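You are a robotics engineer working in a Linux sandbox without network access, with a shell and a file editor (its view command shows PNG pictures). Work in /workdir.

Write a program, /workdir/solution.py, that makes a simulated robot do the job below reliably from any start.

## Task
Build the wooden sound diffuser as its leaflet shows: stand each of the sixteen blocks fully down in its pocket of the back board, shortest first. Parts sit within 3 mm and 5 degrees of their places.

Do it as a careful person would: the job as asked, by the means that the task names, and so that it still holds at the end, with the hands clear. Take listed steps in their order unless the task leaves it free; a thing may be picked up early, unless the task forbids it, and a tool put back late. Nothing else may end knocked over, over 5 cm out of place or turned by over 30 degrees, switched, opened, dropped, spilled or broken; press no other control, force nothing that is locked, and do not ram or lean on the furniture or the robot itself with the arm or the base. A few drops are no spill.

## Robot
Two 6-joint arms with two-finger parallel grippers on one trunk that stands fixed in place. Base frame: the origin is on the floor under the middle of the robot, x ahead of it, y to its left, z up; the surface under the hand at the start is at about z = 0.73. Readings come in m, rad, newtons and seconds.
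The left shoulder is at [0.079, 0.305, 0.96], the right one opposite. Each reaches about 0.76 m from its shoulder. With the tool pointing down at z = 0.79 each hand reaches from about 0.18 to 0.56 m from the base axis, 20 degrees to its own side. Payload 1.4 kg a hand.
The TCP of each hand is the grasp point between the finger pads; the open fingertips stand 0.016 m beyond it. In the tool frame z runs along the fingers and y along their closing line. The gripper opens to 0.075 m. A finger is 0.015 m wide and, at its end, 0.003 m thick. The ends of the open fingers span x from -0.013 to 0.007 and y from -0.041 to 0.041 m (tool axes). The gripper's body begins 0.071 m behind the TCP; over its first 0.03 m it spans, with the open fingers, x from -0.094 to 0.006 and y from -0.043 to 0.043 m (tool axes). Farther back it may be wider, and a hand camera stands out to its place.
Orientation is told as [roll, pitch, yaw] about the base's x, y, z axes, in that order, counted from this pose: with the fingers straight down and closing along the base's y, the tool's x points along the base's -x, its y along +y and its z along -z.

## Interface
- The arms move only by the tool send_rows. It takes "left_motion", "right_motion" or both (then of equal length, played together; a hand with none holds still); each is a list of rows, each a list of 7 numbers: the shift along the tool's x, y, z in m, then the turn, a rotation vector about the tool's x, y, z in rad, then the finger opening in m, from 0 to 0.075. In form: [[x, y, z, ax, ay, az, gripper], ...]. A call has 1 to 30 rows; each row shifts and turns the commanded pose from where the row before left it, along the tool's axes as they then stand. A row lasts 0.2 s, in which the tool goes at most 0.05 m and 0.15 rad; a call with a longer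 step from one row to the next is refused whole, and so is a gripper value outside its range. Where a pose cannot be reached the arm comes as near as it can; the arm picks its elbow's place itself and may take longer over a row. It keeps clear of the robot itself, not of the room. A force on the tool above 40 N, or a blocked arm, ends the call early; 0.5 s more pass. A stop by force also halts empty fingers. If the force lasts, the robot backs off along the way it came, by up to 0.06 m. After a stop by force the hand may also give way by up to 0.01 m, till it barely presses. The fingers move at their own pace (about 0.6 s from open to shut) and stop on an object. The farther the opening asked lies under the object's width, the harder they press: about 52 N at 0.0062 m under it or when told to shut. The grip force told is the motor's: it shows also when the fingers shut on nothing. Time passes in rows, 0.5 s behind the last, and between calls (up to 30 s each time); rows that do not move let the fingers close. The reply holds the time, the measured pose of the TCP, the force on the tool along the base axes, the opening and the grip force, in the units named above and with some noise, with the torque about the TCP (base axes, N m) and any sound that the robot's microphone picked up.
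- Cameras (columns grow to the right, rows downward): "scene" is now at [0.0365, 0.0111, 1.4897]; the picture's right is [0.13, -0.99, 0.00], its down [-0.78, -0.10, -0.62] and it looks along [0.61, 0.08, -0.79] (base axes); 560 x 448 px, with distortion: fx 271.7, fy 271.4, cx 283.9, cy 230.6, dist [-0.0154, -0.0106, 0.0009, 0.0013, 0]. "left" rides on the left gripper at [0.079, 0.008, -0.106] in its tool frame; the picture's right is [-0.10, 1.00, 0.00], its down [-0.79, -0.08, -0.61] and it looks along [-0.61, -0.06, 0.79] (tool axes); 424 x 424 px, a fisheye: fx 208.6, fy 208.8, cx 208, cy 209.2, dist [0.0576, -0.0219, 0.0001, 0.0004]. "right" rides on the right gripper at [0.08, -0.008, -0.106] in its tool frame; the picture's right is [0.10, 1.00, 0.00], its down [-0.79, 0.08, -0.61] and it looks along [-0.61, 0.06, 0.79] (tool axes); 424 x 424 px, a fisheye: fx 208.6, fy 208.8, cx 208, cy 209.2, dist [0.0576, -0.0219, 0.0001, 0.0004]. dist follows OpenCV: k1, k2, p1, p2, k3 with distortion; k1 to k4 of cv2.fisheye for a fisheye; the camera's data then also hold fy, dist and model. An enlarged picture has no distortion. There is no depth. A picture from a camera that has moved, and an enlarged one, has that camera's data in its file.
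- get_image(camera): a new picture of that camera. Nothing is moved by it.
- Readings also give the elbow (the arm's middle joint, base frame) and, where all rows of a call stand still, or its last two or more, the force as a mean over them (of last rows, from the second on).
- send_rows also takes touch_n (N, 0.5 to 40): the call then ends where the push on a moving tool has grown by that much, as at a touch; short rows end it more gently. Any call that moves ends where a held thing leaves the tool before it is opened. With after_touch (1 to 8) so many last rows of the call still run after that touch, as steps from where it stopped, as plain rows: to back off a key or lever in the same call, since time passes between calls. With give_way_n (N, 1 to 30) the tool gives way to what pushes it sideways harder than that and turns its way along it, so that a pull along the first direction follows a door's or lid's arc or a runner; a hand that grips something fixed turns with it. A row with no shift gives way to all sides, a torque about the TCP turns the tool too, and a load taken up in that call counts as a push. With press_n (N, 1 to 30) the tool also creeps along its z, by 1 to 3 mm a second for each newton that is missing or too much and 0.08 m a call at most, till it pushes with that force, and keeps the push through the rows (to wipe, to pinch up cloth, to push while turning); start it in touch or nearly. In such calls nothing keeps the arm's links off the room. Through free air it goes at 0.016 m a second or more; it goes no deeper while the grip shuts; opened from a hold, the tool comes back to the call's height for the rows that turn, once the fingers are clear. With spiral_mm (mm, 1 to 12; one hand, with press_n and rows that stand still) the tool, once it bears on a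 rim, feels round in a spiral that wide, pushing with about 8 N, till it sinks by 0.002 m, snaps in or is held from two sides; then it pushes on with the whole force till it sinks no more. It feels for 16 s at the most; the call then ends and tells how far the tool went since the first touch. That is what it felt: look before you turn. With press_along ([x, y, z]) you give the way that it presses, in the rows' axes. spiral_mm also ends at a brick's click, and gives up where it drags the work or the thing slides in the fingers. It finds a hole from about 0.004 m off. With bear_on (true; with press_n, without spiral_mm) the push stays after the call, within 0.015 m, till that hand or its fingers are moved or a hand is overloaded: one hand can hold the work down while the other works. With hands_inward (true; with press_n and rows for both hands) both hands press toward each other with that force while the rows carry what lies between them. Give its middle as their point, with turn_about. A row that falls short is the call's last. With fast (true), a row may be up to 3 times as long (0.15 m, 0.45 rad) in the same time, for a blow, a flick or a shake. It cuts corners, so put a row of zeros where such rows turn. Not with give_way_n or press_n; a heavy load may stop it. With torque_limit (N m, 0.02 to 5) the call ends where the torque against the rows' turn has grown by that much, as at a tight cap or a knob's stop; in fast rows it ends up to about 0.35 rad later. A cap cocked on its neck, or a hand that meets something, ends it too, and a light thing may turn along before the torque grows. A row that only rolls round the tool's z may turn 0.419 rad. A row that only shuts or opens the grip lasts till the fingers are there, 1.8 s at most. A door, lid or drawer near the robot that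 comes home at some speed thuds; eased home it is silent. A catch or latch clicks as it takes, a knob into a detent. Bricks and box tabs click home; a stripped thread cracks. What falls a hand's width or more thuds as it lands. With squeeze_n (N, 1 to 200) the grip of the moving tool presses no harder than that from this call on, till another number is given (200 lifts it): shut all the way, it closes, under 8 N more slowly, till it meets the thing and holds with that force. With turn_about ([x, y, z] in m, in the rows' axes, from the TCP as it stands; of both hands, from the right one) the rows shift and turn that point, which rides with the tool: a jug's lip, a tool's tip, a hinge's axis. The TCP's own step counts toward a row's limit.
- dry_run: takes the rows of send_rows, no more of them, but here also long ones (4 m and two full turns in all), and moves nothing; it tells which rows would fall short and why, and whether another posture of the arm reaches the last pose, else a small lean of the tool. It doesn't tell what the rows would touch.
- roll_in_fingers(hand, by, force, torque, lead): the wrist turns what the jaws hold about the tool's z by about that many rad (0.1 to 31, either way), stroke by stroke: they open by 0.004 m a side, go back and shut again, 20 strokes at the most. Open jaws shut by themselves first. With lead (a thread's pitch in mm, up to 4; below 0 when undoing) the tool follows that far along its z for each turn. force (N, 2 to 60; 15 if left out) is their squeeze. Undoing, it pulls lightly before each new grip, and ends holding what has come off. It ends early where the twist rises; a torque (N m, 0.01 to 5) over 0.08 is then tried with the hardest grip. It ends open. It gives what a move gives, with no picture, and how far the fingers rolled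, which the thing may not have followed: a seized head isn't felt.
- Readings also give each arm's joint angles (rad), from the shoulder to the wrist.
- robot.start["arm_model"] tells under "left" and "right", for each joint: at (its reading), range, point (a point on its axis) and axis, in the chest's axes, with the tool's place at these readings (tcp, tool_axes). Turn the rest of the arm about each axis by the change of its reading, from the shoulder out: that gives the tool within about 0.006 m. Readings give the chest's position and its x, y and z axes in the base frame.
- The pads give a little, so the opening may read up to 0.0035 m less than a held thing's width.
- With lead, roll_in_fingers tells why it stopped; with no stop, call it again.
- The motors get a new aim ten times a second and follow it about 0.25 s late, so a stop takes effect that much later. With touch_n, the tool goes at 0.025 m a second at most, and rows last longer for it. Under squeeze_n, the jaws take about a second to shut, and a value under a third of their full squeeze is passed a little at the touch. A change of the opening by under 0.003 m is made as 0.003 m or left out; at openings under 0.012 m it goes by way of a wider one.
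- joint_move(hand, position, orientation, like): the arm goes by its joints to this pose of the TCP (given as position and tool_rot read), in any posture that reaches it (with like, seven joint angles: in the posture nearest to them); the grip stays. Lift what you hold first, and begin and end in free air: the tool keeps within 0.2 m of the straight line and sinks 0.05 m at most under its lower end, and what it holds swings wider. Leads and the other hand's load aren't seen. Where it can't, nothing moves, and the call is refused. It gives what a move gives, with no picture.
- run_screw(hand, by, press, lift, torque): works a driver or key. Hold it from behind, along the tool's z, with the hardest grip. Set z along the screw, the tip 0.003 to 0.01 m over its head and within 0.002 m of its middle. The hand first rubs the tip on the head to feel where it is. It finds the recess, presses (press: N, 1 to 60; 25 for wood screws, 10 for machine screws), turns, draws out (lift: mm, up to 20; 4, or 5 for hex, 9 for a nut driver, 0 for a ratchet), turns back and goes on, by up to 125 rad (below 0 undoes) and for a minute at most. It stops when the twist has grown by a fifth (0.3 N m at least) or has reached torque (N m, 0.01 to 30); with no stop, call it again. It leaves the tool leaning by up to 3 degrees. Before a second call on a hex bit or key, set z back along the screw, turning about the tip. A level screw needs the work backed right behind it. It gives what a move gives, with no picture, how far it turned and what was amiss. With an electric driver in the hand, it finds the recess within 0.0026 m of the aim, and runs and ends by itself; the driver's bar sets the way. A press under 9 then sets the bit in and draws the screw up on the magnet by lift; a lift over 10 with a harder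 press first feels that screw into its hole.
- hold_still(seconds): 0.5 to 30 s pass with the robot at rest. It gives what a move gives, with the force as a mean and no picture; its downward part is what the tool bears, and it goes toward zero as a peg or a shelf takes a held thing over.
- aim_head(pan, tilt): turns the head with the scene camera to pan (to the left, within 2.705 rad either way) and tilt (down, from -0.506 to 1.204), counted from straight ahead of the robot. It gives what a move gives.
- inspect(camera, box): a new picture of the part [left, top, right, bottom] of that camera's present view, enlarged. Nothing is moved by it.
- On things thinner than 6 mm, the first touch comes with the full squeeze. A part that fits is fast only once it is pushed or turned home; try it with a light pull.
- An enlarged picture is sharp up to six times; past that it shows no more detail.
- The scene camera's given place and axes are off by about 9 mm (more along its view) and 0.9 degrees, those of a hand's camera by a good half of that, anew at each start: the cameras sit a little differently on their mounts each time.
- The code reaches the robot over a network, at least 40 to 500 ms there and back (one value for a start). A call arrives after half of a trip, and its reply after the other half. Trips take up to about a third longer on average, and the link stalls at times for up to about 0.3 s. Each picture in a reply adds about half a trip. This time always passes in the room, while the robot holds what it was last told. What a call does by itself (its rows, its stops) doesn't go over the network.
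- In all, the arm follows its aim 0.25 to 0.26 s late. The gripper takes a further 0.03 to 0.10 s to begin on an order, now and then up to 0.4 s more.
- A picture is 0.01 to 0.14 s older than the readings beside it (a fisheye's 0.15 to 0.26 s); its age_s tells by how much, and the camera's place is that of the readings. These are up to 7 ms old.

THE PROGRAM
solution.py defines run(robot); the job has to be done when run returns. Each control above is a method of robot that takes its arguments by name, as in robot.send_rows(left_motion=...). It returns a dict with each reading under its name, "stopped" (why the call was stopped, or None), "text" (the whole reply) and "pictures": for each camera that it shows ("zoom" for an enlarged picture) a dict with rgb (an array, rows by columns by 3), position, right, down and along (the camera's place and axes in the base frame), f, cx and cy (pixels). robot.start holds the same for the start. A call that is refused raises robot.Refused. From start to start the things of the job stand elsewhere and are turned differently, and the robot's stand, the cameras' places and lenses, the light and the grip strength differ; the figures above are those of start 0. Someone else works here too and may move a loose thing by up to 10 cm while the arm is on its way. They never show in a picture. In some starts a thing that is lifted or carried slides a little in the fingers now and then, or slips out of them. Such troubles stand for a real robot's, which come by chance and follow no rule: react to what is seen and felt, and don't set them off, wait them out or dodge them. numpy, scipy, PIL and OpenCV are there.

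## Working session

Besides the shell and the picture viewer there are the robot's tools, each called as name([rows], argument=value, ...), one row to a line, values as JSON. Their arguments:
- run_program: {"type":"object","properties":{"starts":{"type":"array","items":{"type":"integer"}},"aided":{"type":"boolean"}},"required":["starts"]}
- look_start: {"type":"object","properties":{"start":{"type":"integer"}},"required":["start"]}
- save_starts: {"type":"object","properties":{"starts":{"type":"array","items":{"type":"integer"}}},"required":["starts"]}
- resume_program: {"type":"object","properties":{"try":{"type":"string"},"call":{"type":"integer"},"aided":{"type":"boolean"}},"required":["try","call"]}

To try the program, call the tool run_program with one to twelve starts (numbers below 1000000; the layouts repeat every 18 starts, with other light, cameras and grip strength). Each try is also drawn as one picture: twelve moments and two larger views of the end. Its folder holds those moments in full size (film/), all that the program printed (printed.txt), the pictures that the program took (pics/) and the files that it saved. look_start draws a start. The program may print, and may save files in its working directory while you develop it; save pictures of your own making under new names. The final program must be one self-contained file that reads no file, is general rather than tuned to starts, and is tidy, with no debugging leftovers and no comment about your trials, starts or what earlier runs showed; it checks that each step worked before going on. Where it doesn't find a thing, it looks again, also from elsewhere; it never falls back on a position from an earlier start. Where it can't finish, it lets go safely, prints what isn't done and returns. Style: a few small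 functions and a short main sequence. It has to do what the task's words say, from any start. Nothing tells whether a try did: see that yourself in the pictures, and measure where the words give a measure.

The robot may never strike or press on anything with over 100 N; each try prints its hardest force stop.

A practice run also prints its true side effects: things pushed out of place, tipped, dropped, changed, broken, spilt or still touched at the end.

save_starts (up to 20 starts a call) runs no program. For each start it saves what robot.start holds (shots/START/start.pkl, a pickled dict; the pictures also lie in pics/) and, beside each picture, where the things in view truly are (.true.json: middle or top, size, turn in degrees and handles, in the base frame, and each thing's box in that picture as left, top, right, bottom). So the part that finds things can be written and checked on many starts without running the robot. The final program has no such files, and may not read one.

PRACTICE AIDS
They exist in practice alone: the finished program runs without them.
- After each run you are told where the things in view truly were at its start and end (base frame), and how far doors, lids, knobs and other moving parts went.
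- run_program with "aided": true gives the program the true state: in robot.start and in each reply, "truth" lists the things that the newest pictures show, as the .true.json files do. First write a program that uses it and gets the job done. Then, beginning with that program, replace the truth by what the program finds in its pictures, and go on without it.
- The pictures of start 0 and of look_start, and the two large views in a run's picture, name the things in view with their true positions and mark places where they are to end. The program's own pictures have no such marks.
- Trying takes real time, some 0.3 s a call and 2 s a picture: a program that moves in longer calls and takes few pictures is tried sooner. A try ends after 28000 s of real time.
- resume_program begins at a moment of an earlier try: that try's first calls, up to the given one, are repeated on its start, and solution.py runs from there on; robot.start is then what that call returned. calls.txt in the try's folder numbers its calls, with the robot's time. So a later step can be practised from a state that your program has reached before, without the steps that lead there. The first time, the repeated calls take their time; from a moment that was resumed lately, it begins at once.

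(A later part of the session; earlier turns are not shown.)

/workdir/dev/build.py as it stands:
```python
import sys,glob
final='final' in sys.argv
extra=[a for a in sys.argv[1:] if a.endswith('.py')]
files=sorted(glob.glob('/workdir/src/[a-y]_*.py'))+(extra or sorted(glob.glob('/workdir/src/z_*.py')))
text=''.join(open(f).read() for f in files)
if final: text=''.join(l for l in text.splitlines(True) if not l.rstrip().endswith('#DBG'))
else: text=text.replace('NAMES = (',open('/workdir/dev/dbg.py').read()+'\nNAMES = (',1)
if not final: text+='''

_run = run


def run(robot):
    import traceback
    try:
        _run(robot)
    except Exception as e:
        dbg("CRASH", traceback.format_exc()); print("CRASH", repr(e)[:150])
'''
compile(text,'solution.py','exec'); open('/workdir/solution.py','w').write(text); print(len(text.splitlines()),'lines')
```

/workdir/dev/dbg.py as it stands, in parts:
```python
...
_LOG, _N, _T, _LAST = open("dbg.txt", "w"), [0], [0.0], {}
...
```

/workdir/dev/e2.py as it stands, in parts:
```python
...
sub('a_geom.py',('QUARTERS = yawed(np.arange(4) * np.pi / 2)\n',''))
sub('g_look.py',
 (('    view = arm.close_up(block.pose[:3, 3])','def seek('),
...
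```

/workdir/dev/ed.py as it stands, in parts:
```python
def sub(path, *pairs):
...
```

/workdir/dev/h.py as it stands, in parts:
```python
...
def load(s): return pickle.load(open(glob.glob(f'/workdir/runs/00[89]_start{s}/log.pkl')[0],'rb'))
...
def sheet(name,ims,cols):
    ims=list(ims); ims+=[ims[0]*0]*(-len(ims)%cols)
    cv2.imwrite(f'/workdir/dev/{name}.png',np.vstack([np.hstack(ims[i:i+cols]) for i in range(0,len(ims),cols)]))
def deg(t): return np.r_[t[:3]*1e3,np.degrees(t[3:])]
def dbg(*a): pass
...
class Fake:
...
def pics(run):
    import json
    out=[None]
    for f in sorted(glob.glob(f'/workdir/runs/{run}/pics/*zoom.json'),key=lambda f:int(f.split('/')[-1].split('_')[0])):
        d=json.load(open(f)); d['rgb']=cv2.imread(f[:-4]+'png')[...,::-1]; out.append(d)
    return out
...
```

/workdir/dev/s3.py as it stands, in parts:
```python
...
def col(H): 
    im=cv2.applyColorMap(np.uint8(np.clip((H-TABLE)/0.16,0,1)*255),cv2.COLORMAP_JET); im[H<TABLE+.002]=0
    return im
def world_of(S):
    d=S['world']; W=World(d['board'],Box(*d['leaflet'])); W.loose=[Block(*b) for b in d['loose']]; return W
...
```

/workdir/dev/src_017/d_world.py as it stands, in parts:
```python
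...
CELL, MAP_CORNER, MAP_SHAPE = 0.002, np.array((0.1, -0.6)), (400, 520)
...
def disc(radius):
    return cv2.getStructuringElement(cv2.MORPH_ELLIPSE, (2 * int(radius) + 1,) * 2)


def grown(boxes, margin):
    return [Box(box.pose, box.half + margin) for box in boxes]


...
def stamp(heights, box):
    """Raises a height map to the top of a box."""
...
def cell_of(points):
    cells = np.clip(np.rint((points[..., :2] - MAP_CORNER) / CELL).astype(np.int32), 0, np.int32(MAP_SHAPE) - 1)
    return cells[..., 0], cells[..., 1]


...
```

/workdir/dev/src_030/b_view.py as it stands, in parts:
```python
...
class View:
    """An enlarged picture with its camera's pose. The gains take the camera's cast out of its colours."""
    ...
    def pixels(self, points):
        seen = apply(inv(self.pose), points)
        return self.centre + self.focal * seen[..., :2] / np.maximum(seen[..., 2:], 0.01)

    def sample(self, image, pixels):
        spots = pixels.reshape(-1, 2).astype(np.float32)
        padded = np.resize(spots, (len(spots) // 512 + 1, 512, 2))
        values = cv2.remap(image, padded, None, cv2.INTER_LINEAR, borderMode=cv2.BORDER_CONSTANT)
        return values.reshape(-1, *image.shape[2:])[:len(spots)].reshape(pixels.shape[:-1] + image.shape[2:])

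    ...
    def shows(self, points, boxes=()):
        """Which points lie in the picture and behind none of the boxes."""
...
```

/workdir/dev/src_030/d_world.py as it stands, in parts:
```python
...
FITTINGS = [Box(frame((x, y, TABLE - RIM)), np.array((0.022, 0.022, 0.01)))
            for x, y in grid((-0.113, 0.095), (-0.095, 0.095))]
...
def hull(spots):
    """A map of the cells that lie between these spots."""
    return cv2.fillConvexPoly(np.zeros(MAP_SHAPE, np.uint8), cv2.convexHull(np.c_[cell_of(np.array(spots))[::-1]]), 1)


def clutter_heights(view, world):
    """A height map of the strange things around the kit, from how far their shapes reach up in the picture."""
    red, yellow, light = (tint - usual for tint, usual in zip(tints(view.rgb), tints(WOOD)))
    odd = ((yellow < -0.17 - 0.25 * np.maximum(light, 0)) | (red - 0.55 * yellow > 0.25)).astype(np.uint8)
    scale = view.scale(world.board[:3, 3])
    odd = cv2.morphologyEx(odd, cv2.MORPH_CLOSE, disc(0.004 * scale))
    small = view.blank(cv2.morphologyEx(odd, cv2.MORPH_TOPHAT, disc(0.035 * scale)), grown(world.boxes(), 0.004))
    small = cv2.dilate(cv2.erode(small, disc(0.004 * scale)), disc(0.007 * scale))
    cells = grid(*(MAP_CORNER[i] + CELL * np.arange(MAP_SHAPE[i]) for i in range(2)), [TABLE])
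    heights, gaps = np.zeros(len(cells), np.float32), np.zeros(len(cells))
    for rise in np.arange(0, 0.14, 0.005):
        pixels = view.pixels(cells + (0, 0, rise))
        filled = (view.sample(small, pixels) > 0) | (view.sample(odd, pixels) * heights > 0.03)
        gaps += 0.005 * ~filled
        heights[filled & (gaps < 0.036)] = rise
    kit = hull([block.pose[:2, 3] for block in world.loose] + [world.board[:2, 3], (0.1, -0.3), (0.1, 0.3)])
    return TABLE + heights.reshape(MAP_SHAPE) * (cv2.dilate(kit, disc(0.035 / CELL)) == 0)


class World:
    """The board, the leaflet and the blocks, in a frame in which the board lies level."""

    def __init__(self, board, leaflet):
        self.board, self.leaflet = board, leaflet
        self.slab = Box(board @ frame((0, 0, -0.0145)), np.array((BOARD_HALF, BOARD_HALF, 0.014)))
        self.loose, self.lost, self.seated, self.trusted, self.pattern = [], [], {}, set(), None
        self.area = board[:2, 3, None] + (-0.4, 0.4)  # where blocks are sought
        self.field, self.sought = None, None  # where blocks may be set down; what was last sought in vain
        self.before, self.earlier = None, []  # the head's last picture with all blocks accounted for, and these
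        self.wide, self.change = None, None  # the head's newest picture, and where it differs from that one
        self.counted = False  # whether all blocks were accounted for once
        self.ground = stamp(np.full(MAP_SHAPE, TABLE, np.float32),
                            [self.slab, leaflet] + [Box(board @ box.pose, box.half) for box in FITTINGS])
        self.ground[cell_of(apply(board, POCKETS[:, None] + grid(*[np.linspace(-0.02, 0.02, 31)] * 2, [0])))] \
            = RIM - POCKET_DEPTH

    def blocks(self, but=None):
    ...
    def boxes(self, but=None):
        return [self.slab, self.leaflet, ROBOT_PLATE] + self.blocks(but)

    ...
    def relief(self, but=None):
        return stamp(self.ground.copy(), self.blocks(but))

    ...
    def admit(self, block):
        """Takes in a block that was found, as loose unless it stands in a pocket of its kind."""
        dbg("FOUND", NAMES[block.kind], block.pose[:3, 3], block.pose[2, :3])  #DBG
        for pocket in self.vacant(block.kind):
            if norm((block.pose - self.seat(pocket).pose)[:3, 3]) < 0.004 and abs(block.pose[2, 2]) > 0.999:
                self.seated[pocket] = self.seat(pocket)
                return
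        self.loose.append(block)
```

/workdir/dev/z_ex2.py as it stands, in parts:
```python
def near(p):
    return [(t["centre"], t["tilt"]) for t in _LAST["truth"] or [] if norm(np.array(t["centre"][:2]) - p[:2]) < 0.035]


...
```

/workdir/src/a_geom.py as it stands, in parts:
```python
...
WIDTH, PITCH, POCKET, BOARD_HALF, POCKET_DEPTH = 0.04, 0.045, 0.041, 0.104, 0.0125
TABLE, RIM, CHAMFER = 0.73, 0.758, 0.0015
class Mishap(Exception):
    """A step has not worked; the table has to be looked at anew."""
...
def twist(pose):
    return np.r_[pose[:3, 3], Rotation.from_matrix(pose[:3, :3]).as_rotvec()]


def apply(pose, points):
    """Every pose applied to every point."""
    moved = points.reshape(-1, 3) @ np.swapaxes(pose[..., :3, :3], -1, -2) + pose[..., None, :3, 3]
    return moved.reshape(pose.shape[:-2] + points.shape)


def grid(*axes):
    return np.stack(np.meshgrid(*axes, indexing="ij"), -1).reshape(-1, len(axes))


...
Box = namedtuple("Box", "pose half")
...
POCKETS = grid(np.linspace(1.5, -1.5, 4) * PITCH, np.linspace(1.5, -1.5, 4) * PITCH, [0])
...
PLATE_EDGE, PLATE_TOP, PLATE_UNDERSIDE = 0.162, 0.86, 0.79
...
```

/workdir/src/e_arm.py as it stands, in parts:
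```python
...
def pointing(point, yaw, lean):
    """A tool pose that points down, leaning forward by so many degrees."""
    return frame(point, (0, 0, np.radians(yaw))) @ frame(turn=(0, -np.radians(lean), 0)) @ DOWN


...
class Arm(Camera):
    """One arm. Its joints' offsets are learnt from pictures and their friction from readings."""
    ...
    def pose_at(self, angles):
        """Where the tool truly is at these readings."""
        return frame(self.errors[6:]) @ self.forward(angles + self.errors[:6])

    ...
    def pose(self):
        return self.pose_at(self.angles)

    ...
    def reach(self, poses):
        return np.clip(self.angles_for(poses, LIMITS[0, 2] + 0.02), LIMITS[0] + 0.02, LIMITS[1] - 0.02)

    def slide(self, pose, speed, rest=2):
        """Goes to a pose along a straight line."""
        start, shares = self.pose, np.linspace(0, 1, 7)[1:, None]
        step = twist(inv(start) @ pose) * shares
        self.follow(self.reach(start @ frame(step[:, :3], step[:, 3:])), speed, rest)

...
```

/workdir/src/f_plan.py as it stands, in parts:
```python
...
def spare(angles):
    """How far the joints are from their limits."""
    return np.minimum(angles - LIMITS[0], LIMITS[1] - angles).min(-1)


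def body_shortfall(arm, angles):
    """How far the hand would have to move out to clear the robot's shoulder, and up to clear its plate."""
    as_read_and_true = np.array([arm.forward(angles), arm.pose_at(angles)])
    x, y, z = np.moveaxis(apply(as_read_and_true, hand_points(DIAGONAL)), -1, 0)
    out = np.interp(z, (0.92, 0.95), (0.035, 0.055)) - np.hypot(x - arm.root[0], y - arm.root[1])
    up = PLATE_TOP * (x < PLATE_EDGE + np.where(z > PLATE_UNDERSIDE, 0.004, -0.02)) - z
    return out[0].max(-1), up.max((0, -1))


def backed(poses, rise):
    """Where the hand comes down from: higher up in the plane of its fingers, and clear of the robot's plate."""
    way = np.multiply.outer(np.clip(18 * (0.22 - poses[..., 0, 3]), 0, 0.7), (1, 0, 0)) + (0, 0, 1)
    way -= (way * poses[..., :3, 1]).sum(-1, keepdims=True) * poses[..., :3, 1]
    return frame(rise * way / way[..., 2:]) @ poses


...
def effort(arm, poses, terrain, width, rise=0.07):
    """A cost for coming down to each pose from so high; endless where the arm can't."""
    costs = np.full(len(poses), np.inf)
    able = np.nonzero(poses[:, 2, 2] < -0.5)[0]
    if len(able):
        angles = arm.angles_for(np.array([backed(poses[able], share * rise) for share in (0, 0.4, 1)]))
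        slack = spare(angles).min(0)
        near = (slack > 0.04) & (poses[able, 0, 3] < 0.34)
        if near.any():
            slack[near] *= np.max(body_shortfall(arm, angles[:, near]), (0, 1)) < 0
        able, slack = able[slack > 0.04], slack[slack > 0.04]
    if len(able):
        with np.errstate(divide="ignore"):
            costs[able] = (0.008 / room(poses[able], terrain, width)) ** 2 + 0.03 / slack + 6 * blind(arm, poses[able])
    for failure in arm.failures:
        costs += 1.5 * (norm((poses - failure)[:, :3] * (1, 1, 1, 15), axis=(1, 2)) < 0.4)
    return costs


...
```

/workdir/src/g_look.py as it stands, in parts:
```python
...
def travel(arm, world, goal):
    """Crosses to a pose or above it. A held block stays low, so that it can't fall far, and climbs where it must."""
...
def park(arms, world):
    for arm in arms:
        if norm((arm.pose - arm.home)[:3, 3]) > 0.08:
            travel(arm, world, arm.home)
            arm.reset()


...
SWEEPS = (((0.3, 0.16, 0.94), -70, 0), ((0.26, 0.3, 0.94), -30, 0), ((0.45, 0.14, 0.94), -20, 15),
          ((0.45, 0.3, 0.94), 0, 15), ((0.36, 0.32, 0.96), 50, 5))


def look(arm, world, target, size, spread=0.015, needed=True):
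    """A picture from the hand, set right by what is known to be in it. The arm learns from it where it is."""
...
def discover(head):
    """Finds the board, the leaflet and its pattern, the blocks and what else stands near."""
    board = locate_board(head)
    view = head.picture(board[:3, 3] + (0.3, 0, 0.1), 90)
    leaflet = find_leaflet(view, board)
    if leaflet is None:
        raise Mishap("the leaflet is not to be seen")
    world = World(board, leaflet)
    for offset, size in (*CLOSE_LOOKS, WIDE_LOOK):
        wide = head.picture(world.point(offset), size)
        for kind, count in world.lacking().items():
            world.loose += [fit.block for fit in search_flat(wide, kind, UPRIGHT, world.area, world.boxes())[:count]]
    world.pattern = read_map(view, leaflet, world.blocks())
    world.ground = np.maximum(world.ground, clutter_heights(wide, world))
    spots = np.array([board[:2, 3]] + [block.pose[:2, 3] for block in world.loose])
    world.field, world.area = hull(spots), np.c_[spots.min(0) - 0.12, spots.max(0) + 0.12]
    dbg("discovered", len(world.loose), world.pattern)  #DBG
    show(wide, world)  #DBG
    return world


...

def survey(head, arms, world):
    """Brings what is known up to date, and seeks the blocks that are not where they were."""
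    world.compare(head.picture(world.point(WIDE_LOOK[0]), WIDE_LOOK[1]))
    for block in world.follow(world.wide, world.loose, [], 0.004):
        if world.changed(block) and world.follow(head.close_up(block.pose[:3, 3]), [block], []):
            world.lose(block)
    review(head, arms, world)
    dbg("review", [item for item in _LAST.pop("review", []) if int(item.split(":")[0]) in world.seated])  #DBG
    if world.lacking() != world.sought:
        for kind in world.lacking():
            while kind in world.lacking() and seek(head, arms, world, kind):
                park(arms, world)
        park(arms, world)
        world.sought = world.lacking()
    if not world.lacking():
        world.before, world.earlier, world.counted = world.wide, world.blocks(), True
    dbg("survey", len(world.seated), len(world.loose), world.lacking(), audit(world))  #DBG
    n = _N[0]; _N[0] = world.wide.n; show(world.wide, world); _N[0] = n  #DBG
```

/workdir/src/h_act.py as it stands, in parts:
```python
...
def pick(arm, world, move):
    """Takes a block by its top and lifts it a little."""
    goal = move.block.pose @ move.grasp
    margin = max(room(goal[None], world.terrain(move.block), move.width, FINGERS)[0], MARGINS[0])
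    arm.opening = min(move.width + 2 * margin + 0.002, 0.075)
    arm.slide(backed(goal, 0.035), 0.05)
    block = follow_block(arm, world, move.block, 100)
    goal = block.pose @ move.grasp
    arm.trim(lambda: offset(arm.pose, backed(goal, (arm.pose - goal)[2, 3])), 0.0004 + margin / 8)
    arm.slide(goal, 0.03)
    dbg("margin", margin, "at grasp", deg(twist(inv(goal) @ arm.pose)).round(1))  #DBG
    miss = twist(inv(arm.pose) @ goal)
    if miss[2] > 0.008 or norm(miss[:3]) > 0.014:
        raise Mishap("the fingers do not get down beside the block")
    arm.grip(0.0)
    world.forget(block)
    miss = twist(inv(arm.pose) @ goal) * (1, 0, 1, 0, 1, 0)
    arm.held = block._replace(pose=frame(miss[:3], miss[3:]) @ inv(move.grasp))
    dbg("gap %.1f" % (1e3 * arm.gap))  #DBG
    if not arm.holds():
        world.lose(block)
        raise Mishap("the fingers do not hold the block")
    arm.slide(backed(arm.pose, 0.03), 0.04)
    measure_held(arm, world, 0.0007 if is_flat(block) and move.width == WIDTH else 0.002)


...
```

```bash
cd /workdir/dev; cp -r ../src src_031
python - <<'E'
from ed import sub
sub('d_world.py',
(('def clutter_heights(view, world):','class World:'), '''def stereo_heights(left, middle, right, boxes):
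    """A height map of all but these boxes, from the depths at which three pictures taken side by side agree."""
    eye, steps = middle.pose[:3, 3], np.arange(200) * CELL
    spots = (grid(steps - 0.03, steps - 0.2, [TABLE]) + eye * (1, 1, 0)).reshape(200, 200, 3)
    tone, shares, costs = middle.sample(middle.tone, middle.pixels(spots)), 1 / np.linspace(0.3, 1.7, 81), []
    for share in shares:
        misses = (view.sample(view.tone, view.pixels(eye + share * (spots - eye))) - tone for view in (left, right))
        cost = sum(np.minimum(norm(miss - 0.7 * cv2.blur(miss, (25, 25)), axis=2), 2.5) for miss in misses)
        costs.append(cv2.GaussianBlur(cost, (0, 0), 1.5))
    costs = np.array(costs)
    points = eye + shares[costs.argmin(0), None] * (spots - eye)
    standing = costs[shares > 0.97].min(0) - costs.min(0) > 0.5
    points = points[standing & middle.shows(spots, grown(boxes, 0.008)) & left.shows(points) & right.shows(points)]
    heights = np.full(MAP_SHAPE, TABLE, np.float32)
    np.maximum.at(heights, cell_of(points), points[:, 2] + 0.005)  # glass reaches higher than it shows
    return cv2.medianBlur(heights, 5)


class World:'''),
('''        self.ground = stamp(np.full(MAP_SHAPE, TABLE, np.float32),
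                            [self.slab, leaflet] + [Box(board @ box.pose, box.half) for box in FITTINGS])
        self.ground[cell_of(apply(board, POCKETS[:, None] + grid(*[np.linspace(-0.02, 0.02, 31)] * 2, [0])))] \\
            = RIM - POCKET_DEPTH
''','''        self.bare = stamp(np.full(MAP_SHAPE, TABLE, np.float32),
                          [self.slab, leaflet] + [Box(board @ box.pose, box.half) for box in FITTINGS])
        floors = apply(board, POCKETS[:, None] + grid(*[np.linspace(-0.02, 0.02, 31)] * 2, [0]))
        self.bare[cell_of(floors)] = RIM - POCKET_DEPTH
        self.ground, self.mapped = self.bare, False  # the same with other people's things; whether that is up to date
'''),
('''                return
        self.loose.append(block)''','''                return
        self.loose.append(block)
        self.mapped = False'''))
sub('g_look.py',
('''    world.ground = np.maximum(world.ground, clutter_heights(wide, world))
''',''),
('"""Finds the board, the leaflet and its pattern, the blocks and what else stands near."""','"""Finds the board, the leaflet and its pattern, and the blocks that the head can see."""'),
('''def survey(head, arms, world):''','''def map_clutter(arms, world):
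    """Maps the things that stand beside the kit, from rows of three pictures that each hand takes on its side."""
    kit = hull([block.pose[:2, 3] for block in world.loose] + [world.board[:2, 3], (0.1, -0.3), (0.1, 0.3)])
    beside, heights = cv2.dilate(kit, disc(0.035 / CELL)) == 0, world.bare
    for arm in arms:
        for x, z, lean, ys in STEREO_ROWS:
            views = []
            for y in ys:
                travel(arm, world, pointing((x, y * arm.side, z), 0, lean))
                views.append(look(arm, world, np.array((x + 0.03, (y - 0.04) * arm.side, TABLE)), 150, needed=False))
            hand = [Box(views[1].pose @ inv(arm.eye) @ box.pose, box.half) for box in arm.boxes()]
            heights = np.maximum(heights, stereo_heights(*views, world.boxes() + hand) * beside)
        park(arms, world)
    world.ground, world.mapped = heights, True
    cv2.imwrite("map%03d.png" % _N[0], np.uint8(np.clip((world.relief() - TABLE) * 1000, 0, 255)))  #DBG


def survey(head, arms, world):'''),
('''    dbg("survey", len(world.seated)''','''    if not world.mapped:
        map_clutter(arms, world)
    dbg("survey", len(world.seated)'''),
('''          ((0.45, 0.3, 0.94), 0, 15), ((0.36, 0.32, 0.96), 50, 5))
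''','''          ((0.45, 0.3, 0.94), 0, 15), ((0.36, 0.32, 0.96), 50, 5))
STEREO_ROWS = ((0.33, 1.06, 15, (0.47, 0.41, 0.35)), (0.46, 1.02, 20, (0.35, 0.41, 0.47)))  # x, z, lean and the ys
'''))
sub('f_plan.py',
("up = PLATE_TOP * (x < PLATE_EDGE","up = (PLATE_TOP + 0.012) * (x < PLATE_EDGE"),
("costs += 1.5 * (norm((poses - failure)[:, :3] * (1, 1, 1, 15), axis=(1, 2)) < 0.4)","costs += np.maximum(2.5 - 6 * norm((poses - failure)[:, :3] * (1, 1, 1, 15), axis=(1, 2)), 0)"))
sub('h_act.py',
('''> 0.014:
        raise Mishap("the fingers do not get down''','''> 0.014:
        arm.slide(backed(arm.pose, 0.04), 0.04)
        raise Mishap("the fingers do not get down'''))
E
sed -n 1,30p ed.py; grep -n "class World" ../src/d_world.py; python - <<'E'
from h import *
a=Arm(Fake(4),'right')
for x,z,l,ys in STEREO_ROWS:
    for y in ys:
        g=pointing((x,-y,z),0,l); q=a.reach(g); print(deg(twist(inv(g)@a.pose_at(q))).round(0),round(spare(q),2),(a.pose_at(q)@a.mount)[:3,3])
E
```

```text
def sub(path, *pairs):
    path='/workdir/src/'+path if '/' not in path else path
    s=open(path).read()
    for a,b in pairs:
        if isinstance(a,tuple):
            i=s.index(a[0]); j=s.index(a[1],i+1) if a[1] else len(s); s=s[:i]+b+s[j:]
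        else:
            assert s.count(a)==1,(path,a,s.count(a)); s=s.replace(a,b)
    open(path,'w').write(s)
35:class World:class World:Traceback (most recent call last):
  File "<stdin>", line 1, in <module>
  File "/workdir/dev/h.py", line 3, in <module>
    exec(''.join(open(f).read() for f in sorted(glob.glob('/workdir/src/[a-y]_*.py'))))
    ~~~~^^^^^^^^^^^^^^^^^^^^^^^^^^^^^^^^^^^^^^^^^^^^^^^^^^^^^^^^^^^^^^^^^^^^^^^^^^^^^^^
  File "<string>", line 538
    class World:class World:
                ^^^^^
SyntaxError: invalid syntax
```

```bash
cd /workdir/dev; python - <<'E'
from ed import sub
sub('d_world.py',('class World:class World:','class World:'),('def stereo_heights(left, middle, right, boxes):','def stereo_heights(left, right, middle, boxes):'))
sub('g_look.py',
('''STEREO_ROWS = ((0.33, 1.06, 15, (0.47, 0.41, 0.35)), (0.46, 1.02, 20, (0.35, 0.41, 0.47)))  # x, z, lean and the ys
''',''),
('for x, z, lean, ys in STEREO_ROWS:','for x, z, lean in ((0.33, 1.06, 15), (0.46, 1.02, 20)):'),
('for y in ys:','for y in (0.47, 0.35, 0.41):'),
('''            hand = [Box(views[1].pose @ inv(arm.eye) @ box.pose, box.half) for box in arm.boxes()]
''',''),('world.boxes() + hand)','world.boxes() + arm.boxes())'))
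E
python - <<'E'
from h import *
from s3 import col,world_of
a=Arm(Fake(4),'right')
for x,z,l in ((0.33, 1.06, 15), (0.46, 1.02, 20)):
    for y in (.47,.35):
        g=pointing((x,-y,z),0,l); q=a.reach(g); print(deg(twist(inv(g)@a.pose_at(q))).round(0),round(spare(q),2),(a.pose_at(q)@a.mount)[:3,3])
ims=[]
for run in ('032_start130','032_start166','032_start109','032_start99'):
    S=pickle.load(open(f'/workdir/runs/{run}/st_end.pkl','rb')); P=pics(run); V=[]; B=[]; W=world_of(S)
    for name,n,pose,gains,boxes,score in S['views']:
        v=View(P[n],gains); v.pose=pose; V.append(v); B.append([Box(*b) for b in boxes])
    t=time.time(); H=np.maximum(*[stereo_heights(V[i-1],V[i+1],V[i],W.boxes()+B[i]) for i in (4,10)]); print(time.time()-t)
    im=col(H); im[(W.relief()>TABLE+.003)&(H<TABLE+.002)]=90; ims.append(im[:300][::-1,::-1])
sheet('z',ims,2)
E
./c1all c7.py | grep -v "^left\|^right" | cut -c1-230
```

```text
[ 0. -0.  0.  0.  0.  0.] 0.09 [ 0.225 -0.479  1.142]
[-0.  0. -0. -0.  0.  0.] 0.14 [ 0.225 -0.359  1.142]
[ 0. -0.  0.  0.  0. -0.] 0.22 [ 0.348 -0.479  1.093]
[ 0.  0. -0.  0.  0.  0.] 0.33 [ 0.348 -0.359  1.093]
1.0489633083343506
1.2017123699188232
1.2923328876495361
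1.3093764781951904
0 867/105-49 867/50-50 867/62-60 867/106-74 866/62-60 866/60-60 867/105-65 866/105-61 867/104-80 867/104-80 867/108-80 867/105-80 867/100-100 867/100-100 867/100-100 873/120-120 867/100-100 4s
1 867/105-49 867/110-60 865/104-60 867/29-19 865/60-50 867/85-60 867/81-80 867/108-60 867/60-60 867/105-80 867/85-80 867/80-80 867/100-100 867/100-100 867/101-100 867/100-100 873/120-120 4s
2 867/49-49 867/50-50 867/71-60 867/85-60 867/105-60 867/60-60 867/87-60 867/81-80 867/80-80 867/82-80 867/100-100 867/100-80 867/101-100 867/100-100 873/120-120 867/100-100 3s
3 867/50-50 867/105-49 867/49-49 867/85-60 867/105-60 867/105-60 867/31-20 867/66-60 867/60-20 867/105-80 867/81-80 867/80-80 867/100-100 867/105-100 867/100-100 867/101-100 867/100-100 866/43-20 873/120-120 7s
4 867/50-50 866/49-49 866/85-60 867/66-60 867/62-60 867/83-60 867/31-19 867/105-60 867/46-20 867/80-80 867/105-80 867/100-80 867/100-80 867/100-100 867/105-100 867/100-100 867/100-100 873/120-120 7s
5 867/105-49 867/85-49 867/61-60 865/50-50 867/60-60 867/105-60 867/105-60 867/82-80 867/80-80 867/109-80 867/80-80 867/101-100 867/100-100 867/101-100 873/120-120 867/100-100 2s
6 867/50-50 867/105-60 867/105-60 867/30-19 867/87-49 867/60-60 867/60-60 867/85-60 867/30-19 867/105-80 867/80-80 867/100-80 866/100-100 867/100-100 867/105-100 867/105-100 867/100-100 873/120-120 6s
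7 867/85-50 867/49-49 867/109-60 867/97-20 867/60-60 867/106-60 867/85-60 866/85-80 867/85-60 867/80-80 867/105-100 867/100-100 867/106-80 867/100-100 873/100-100 867/100-100 873/121-120 4s
8 867/50-50 867/104-49 867/111-60 867/68-20 867/60-60 867/60-60 867/61-60 867/60-60 867/81-80 867/84-80 867/82-80 867/105-80 873/85-19 867/100-100 867/100-100 867/101-100 867/100-100 873/121-120 5s
9 867/49-49 867/29-19 867/65-60 867/88-50 867/65-42 866/66-60 867/60-60 867/65-60 867/80-80 867/60-60 867/80-80 867/84-80 867/100-100 867/102-80 867/100-100 867/101-100 867/100-100 873/120-120 14s
10 867/105-49 867/50-50 867/49-49 867/61-60 867/60-60 867/84-60 867/81-80 867/108-60 867/80-80 867/102-80 867/105-100 867/105-100 867/100-100 867/100-100 867/100-100 873/121-120 3s
11 867/50-50 867/49-49 867/107-49 867/105-65 867/86-60 867/60-60 867/60-60 867/82-80 867/105-60 867/105-80 867/80-80 867/80-80 867/101-100 867/101-100 867/120-100 873/120-120 889/102-100 3s
12 867/49-49 867/50-50 866/105-60 867/104-60 866/60-60 867/105-60 866/60-60 867/104-80 867/105-80 867/81-80 867/125-80 867/104-100 867/100-100 867/101-100 867/100-100 873/120-120 3s
13 867/105-58 867/110-49 877/50-20 866/60-60 867/28-20 867/65-60 867/106-60 866/60-60 867/45-20 867/85-19 867/60-60 867/29-19 871/114-53 867/105-80 867/106-80 867/102-80 867/81-80 867/100-100 867/105-100 867/105-100 867/100-100 87
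14 867/105-54 867/50-50 867/61-60 867/60-60 867/65-60 867/106-60 867/60-60 867/65-19 866/80-80 867/80-80 867/109-80 866/100-80 896/105-43 867/106-100 867/100-100 867/100-100 867/100-100 873/120-120 4s
15 867/49-49 866/105-60 867/60-60 867/105-49 867/85-60 867/62-60 867/80-60 867/85-80 867/80-80 867/80-80 867/80-80 867/102-100 867/100-100 867/100-100 873/120-120 872/100-100 4s
16 867/55-49 867/104-49 867/85-50 867/29-19 867/65-60 867/60-60 867/97-60 867/105-80 866/60-60 867/105-80 867/80-80 867/102-100 867/102-80 867/104-100 867/100-100 873/120-120 874/100-100 4s
17 867/85-50 867/49-49 866/105-50 868/29-20 867/70-60 867/105-60 867/60-60 867/105-60 867/80-80 867/80-80 867/105-80 867/100-80 867/109-100 867/100-100 867/100-100 867/100-100 873/120-120 6s
```

View /workdir/dev/z.png

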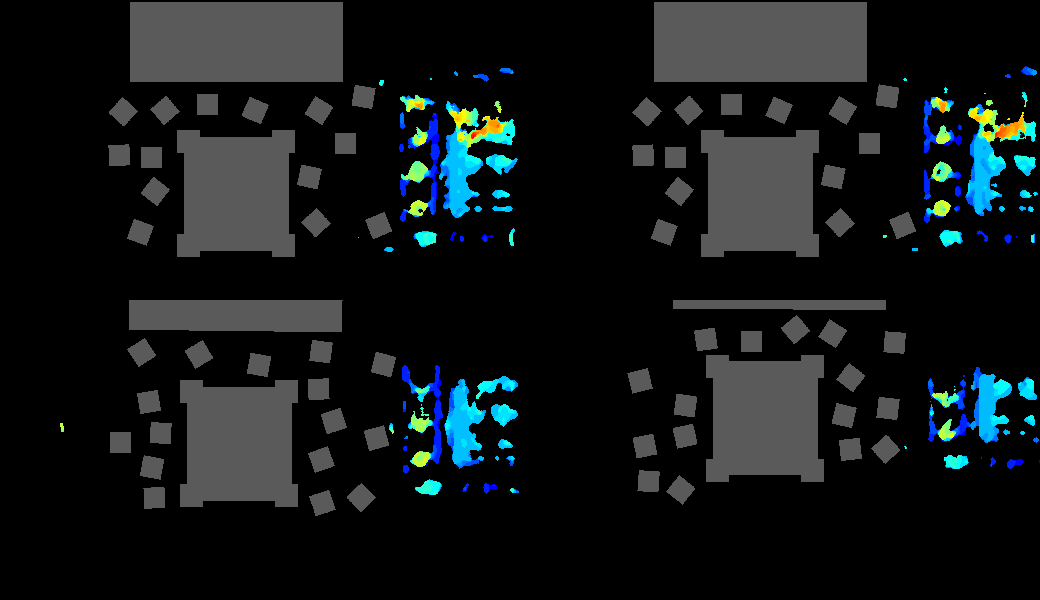

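```bash
cd /workdir; python dev/build.py; python dev/lint.py | tail -5; cp solution.py dev/sol_033.py
```

```text
1676 lines
unused {None, 'time'}
attrs stored only {'drop'}
  keep {'camera'}
  audit {'world'}
long [43, 44]
```

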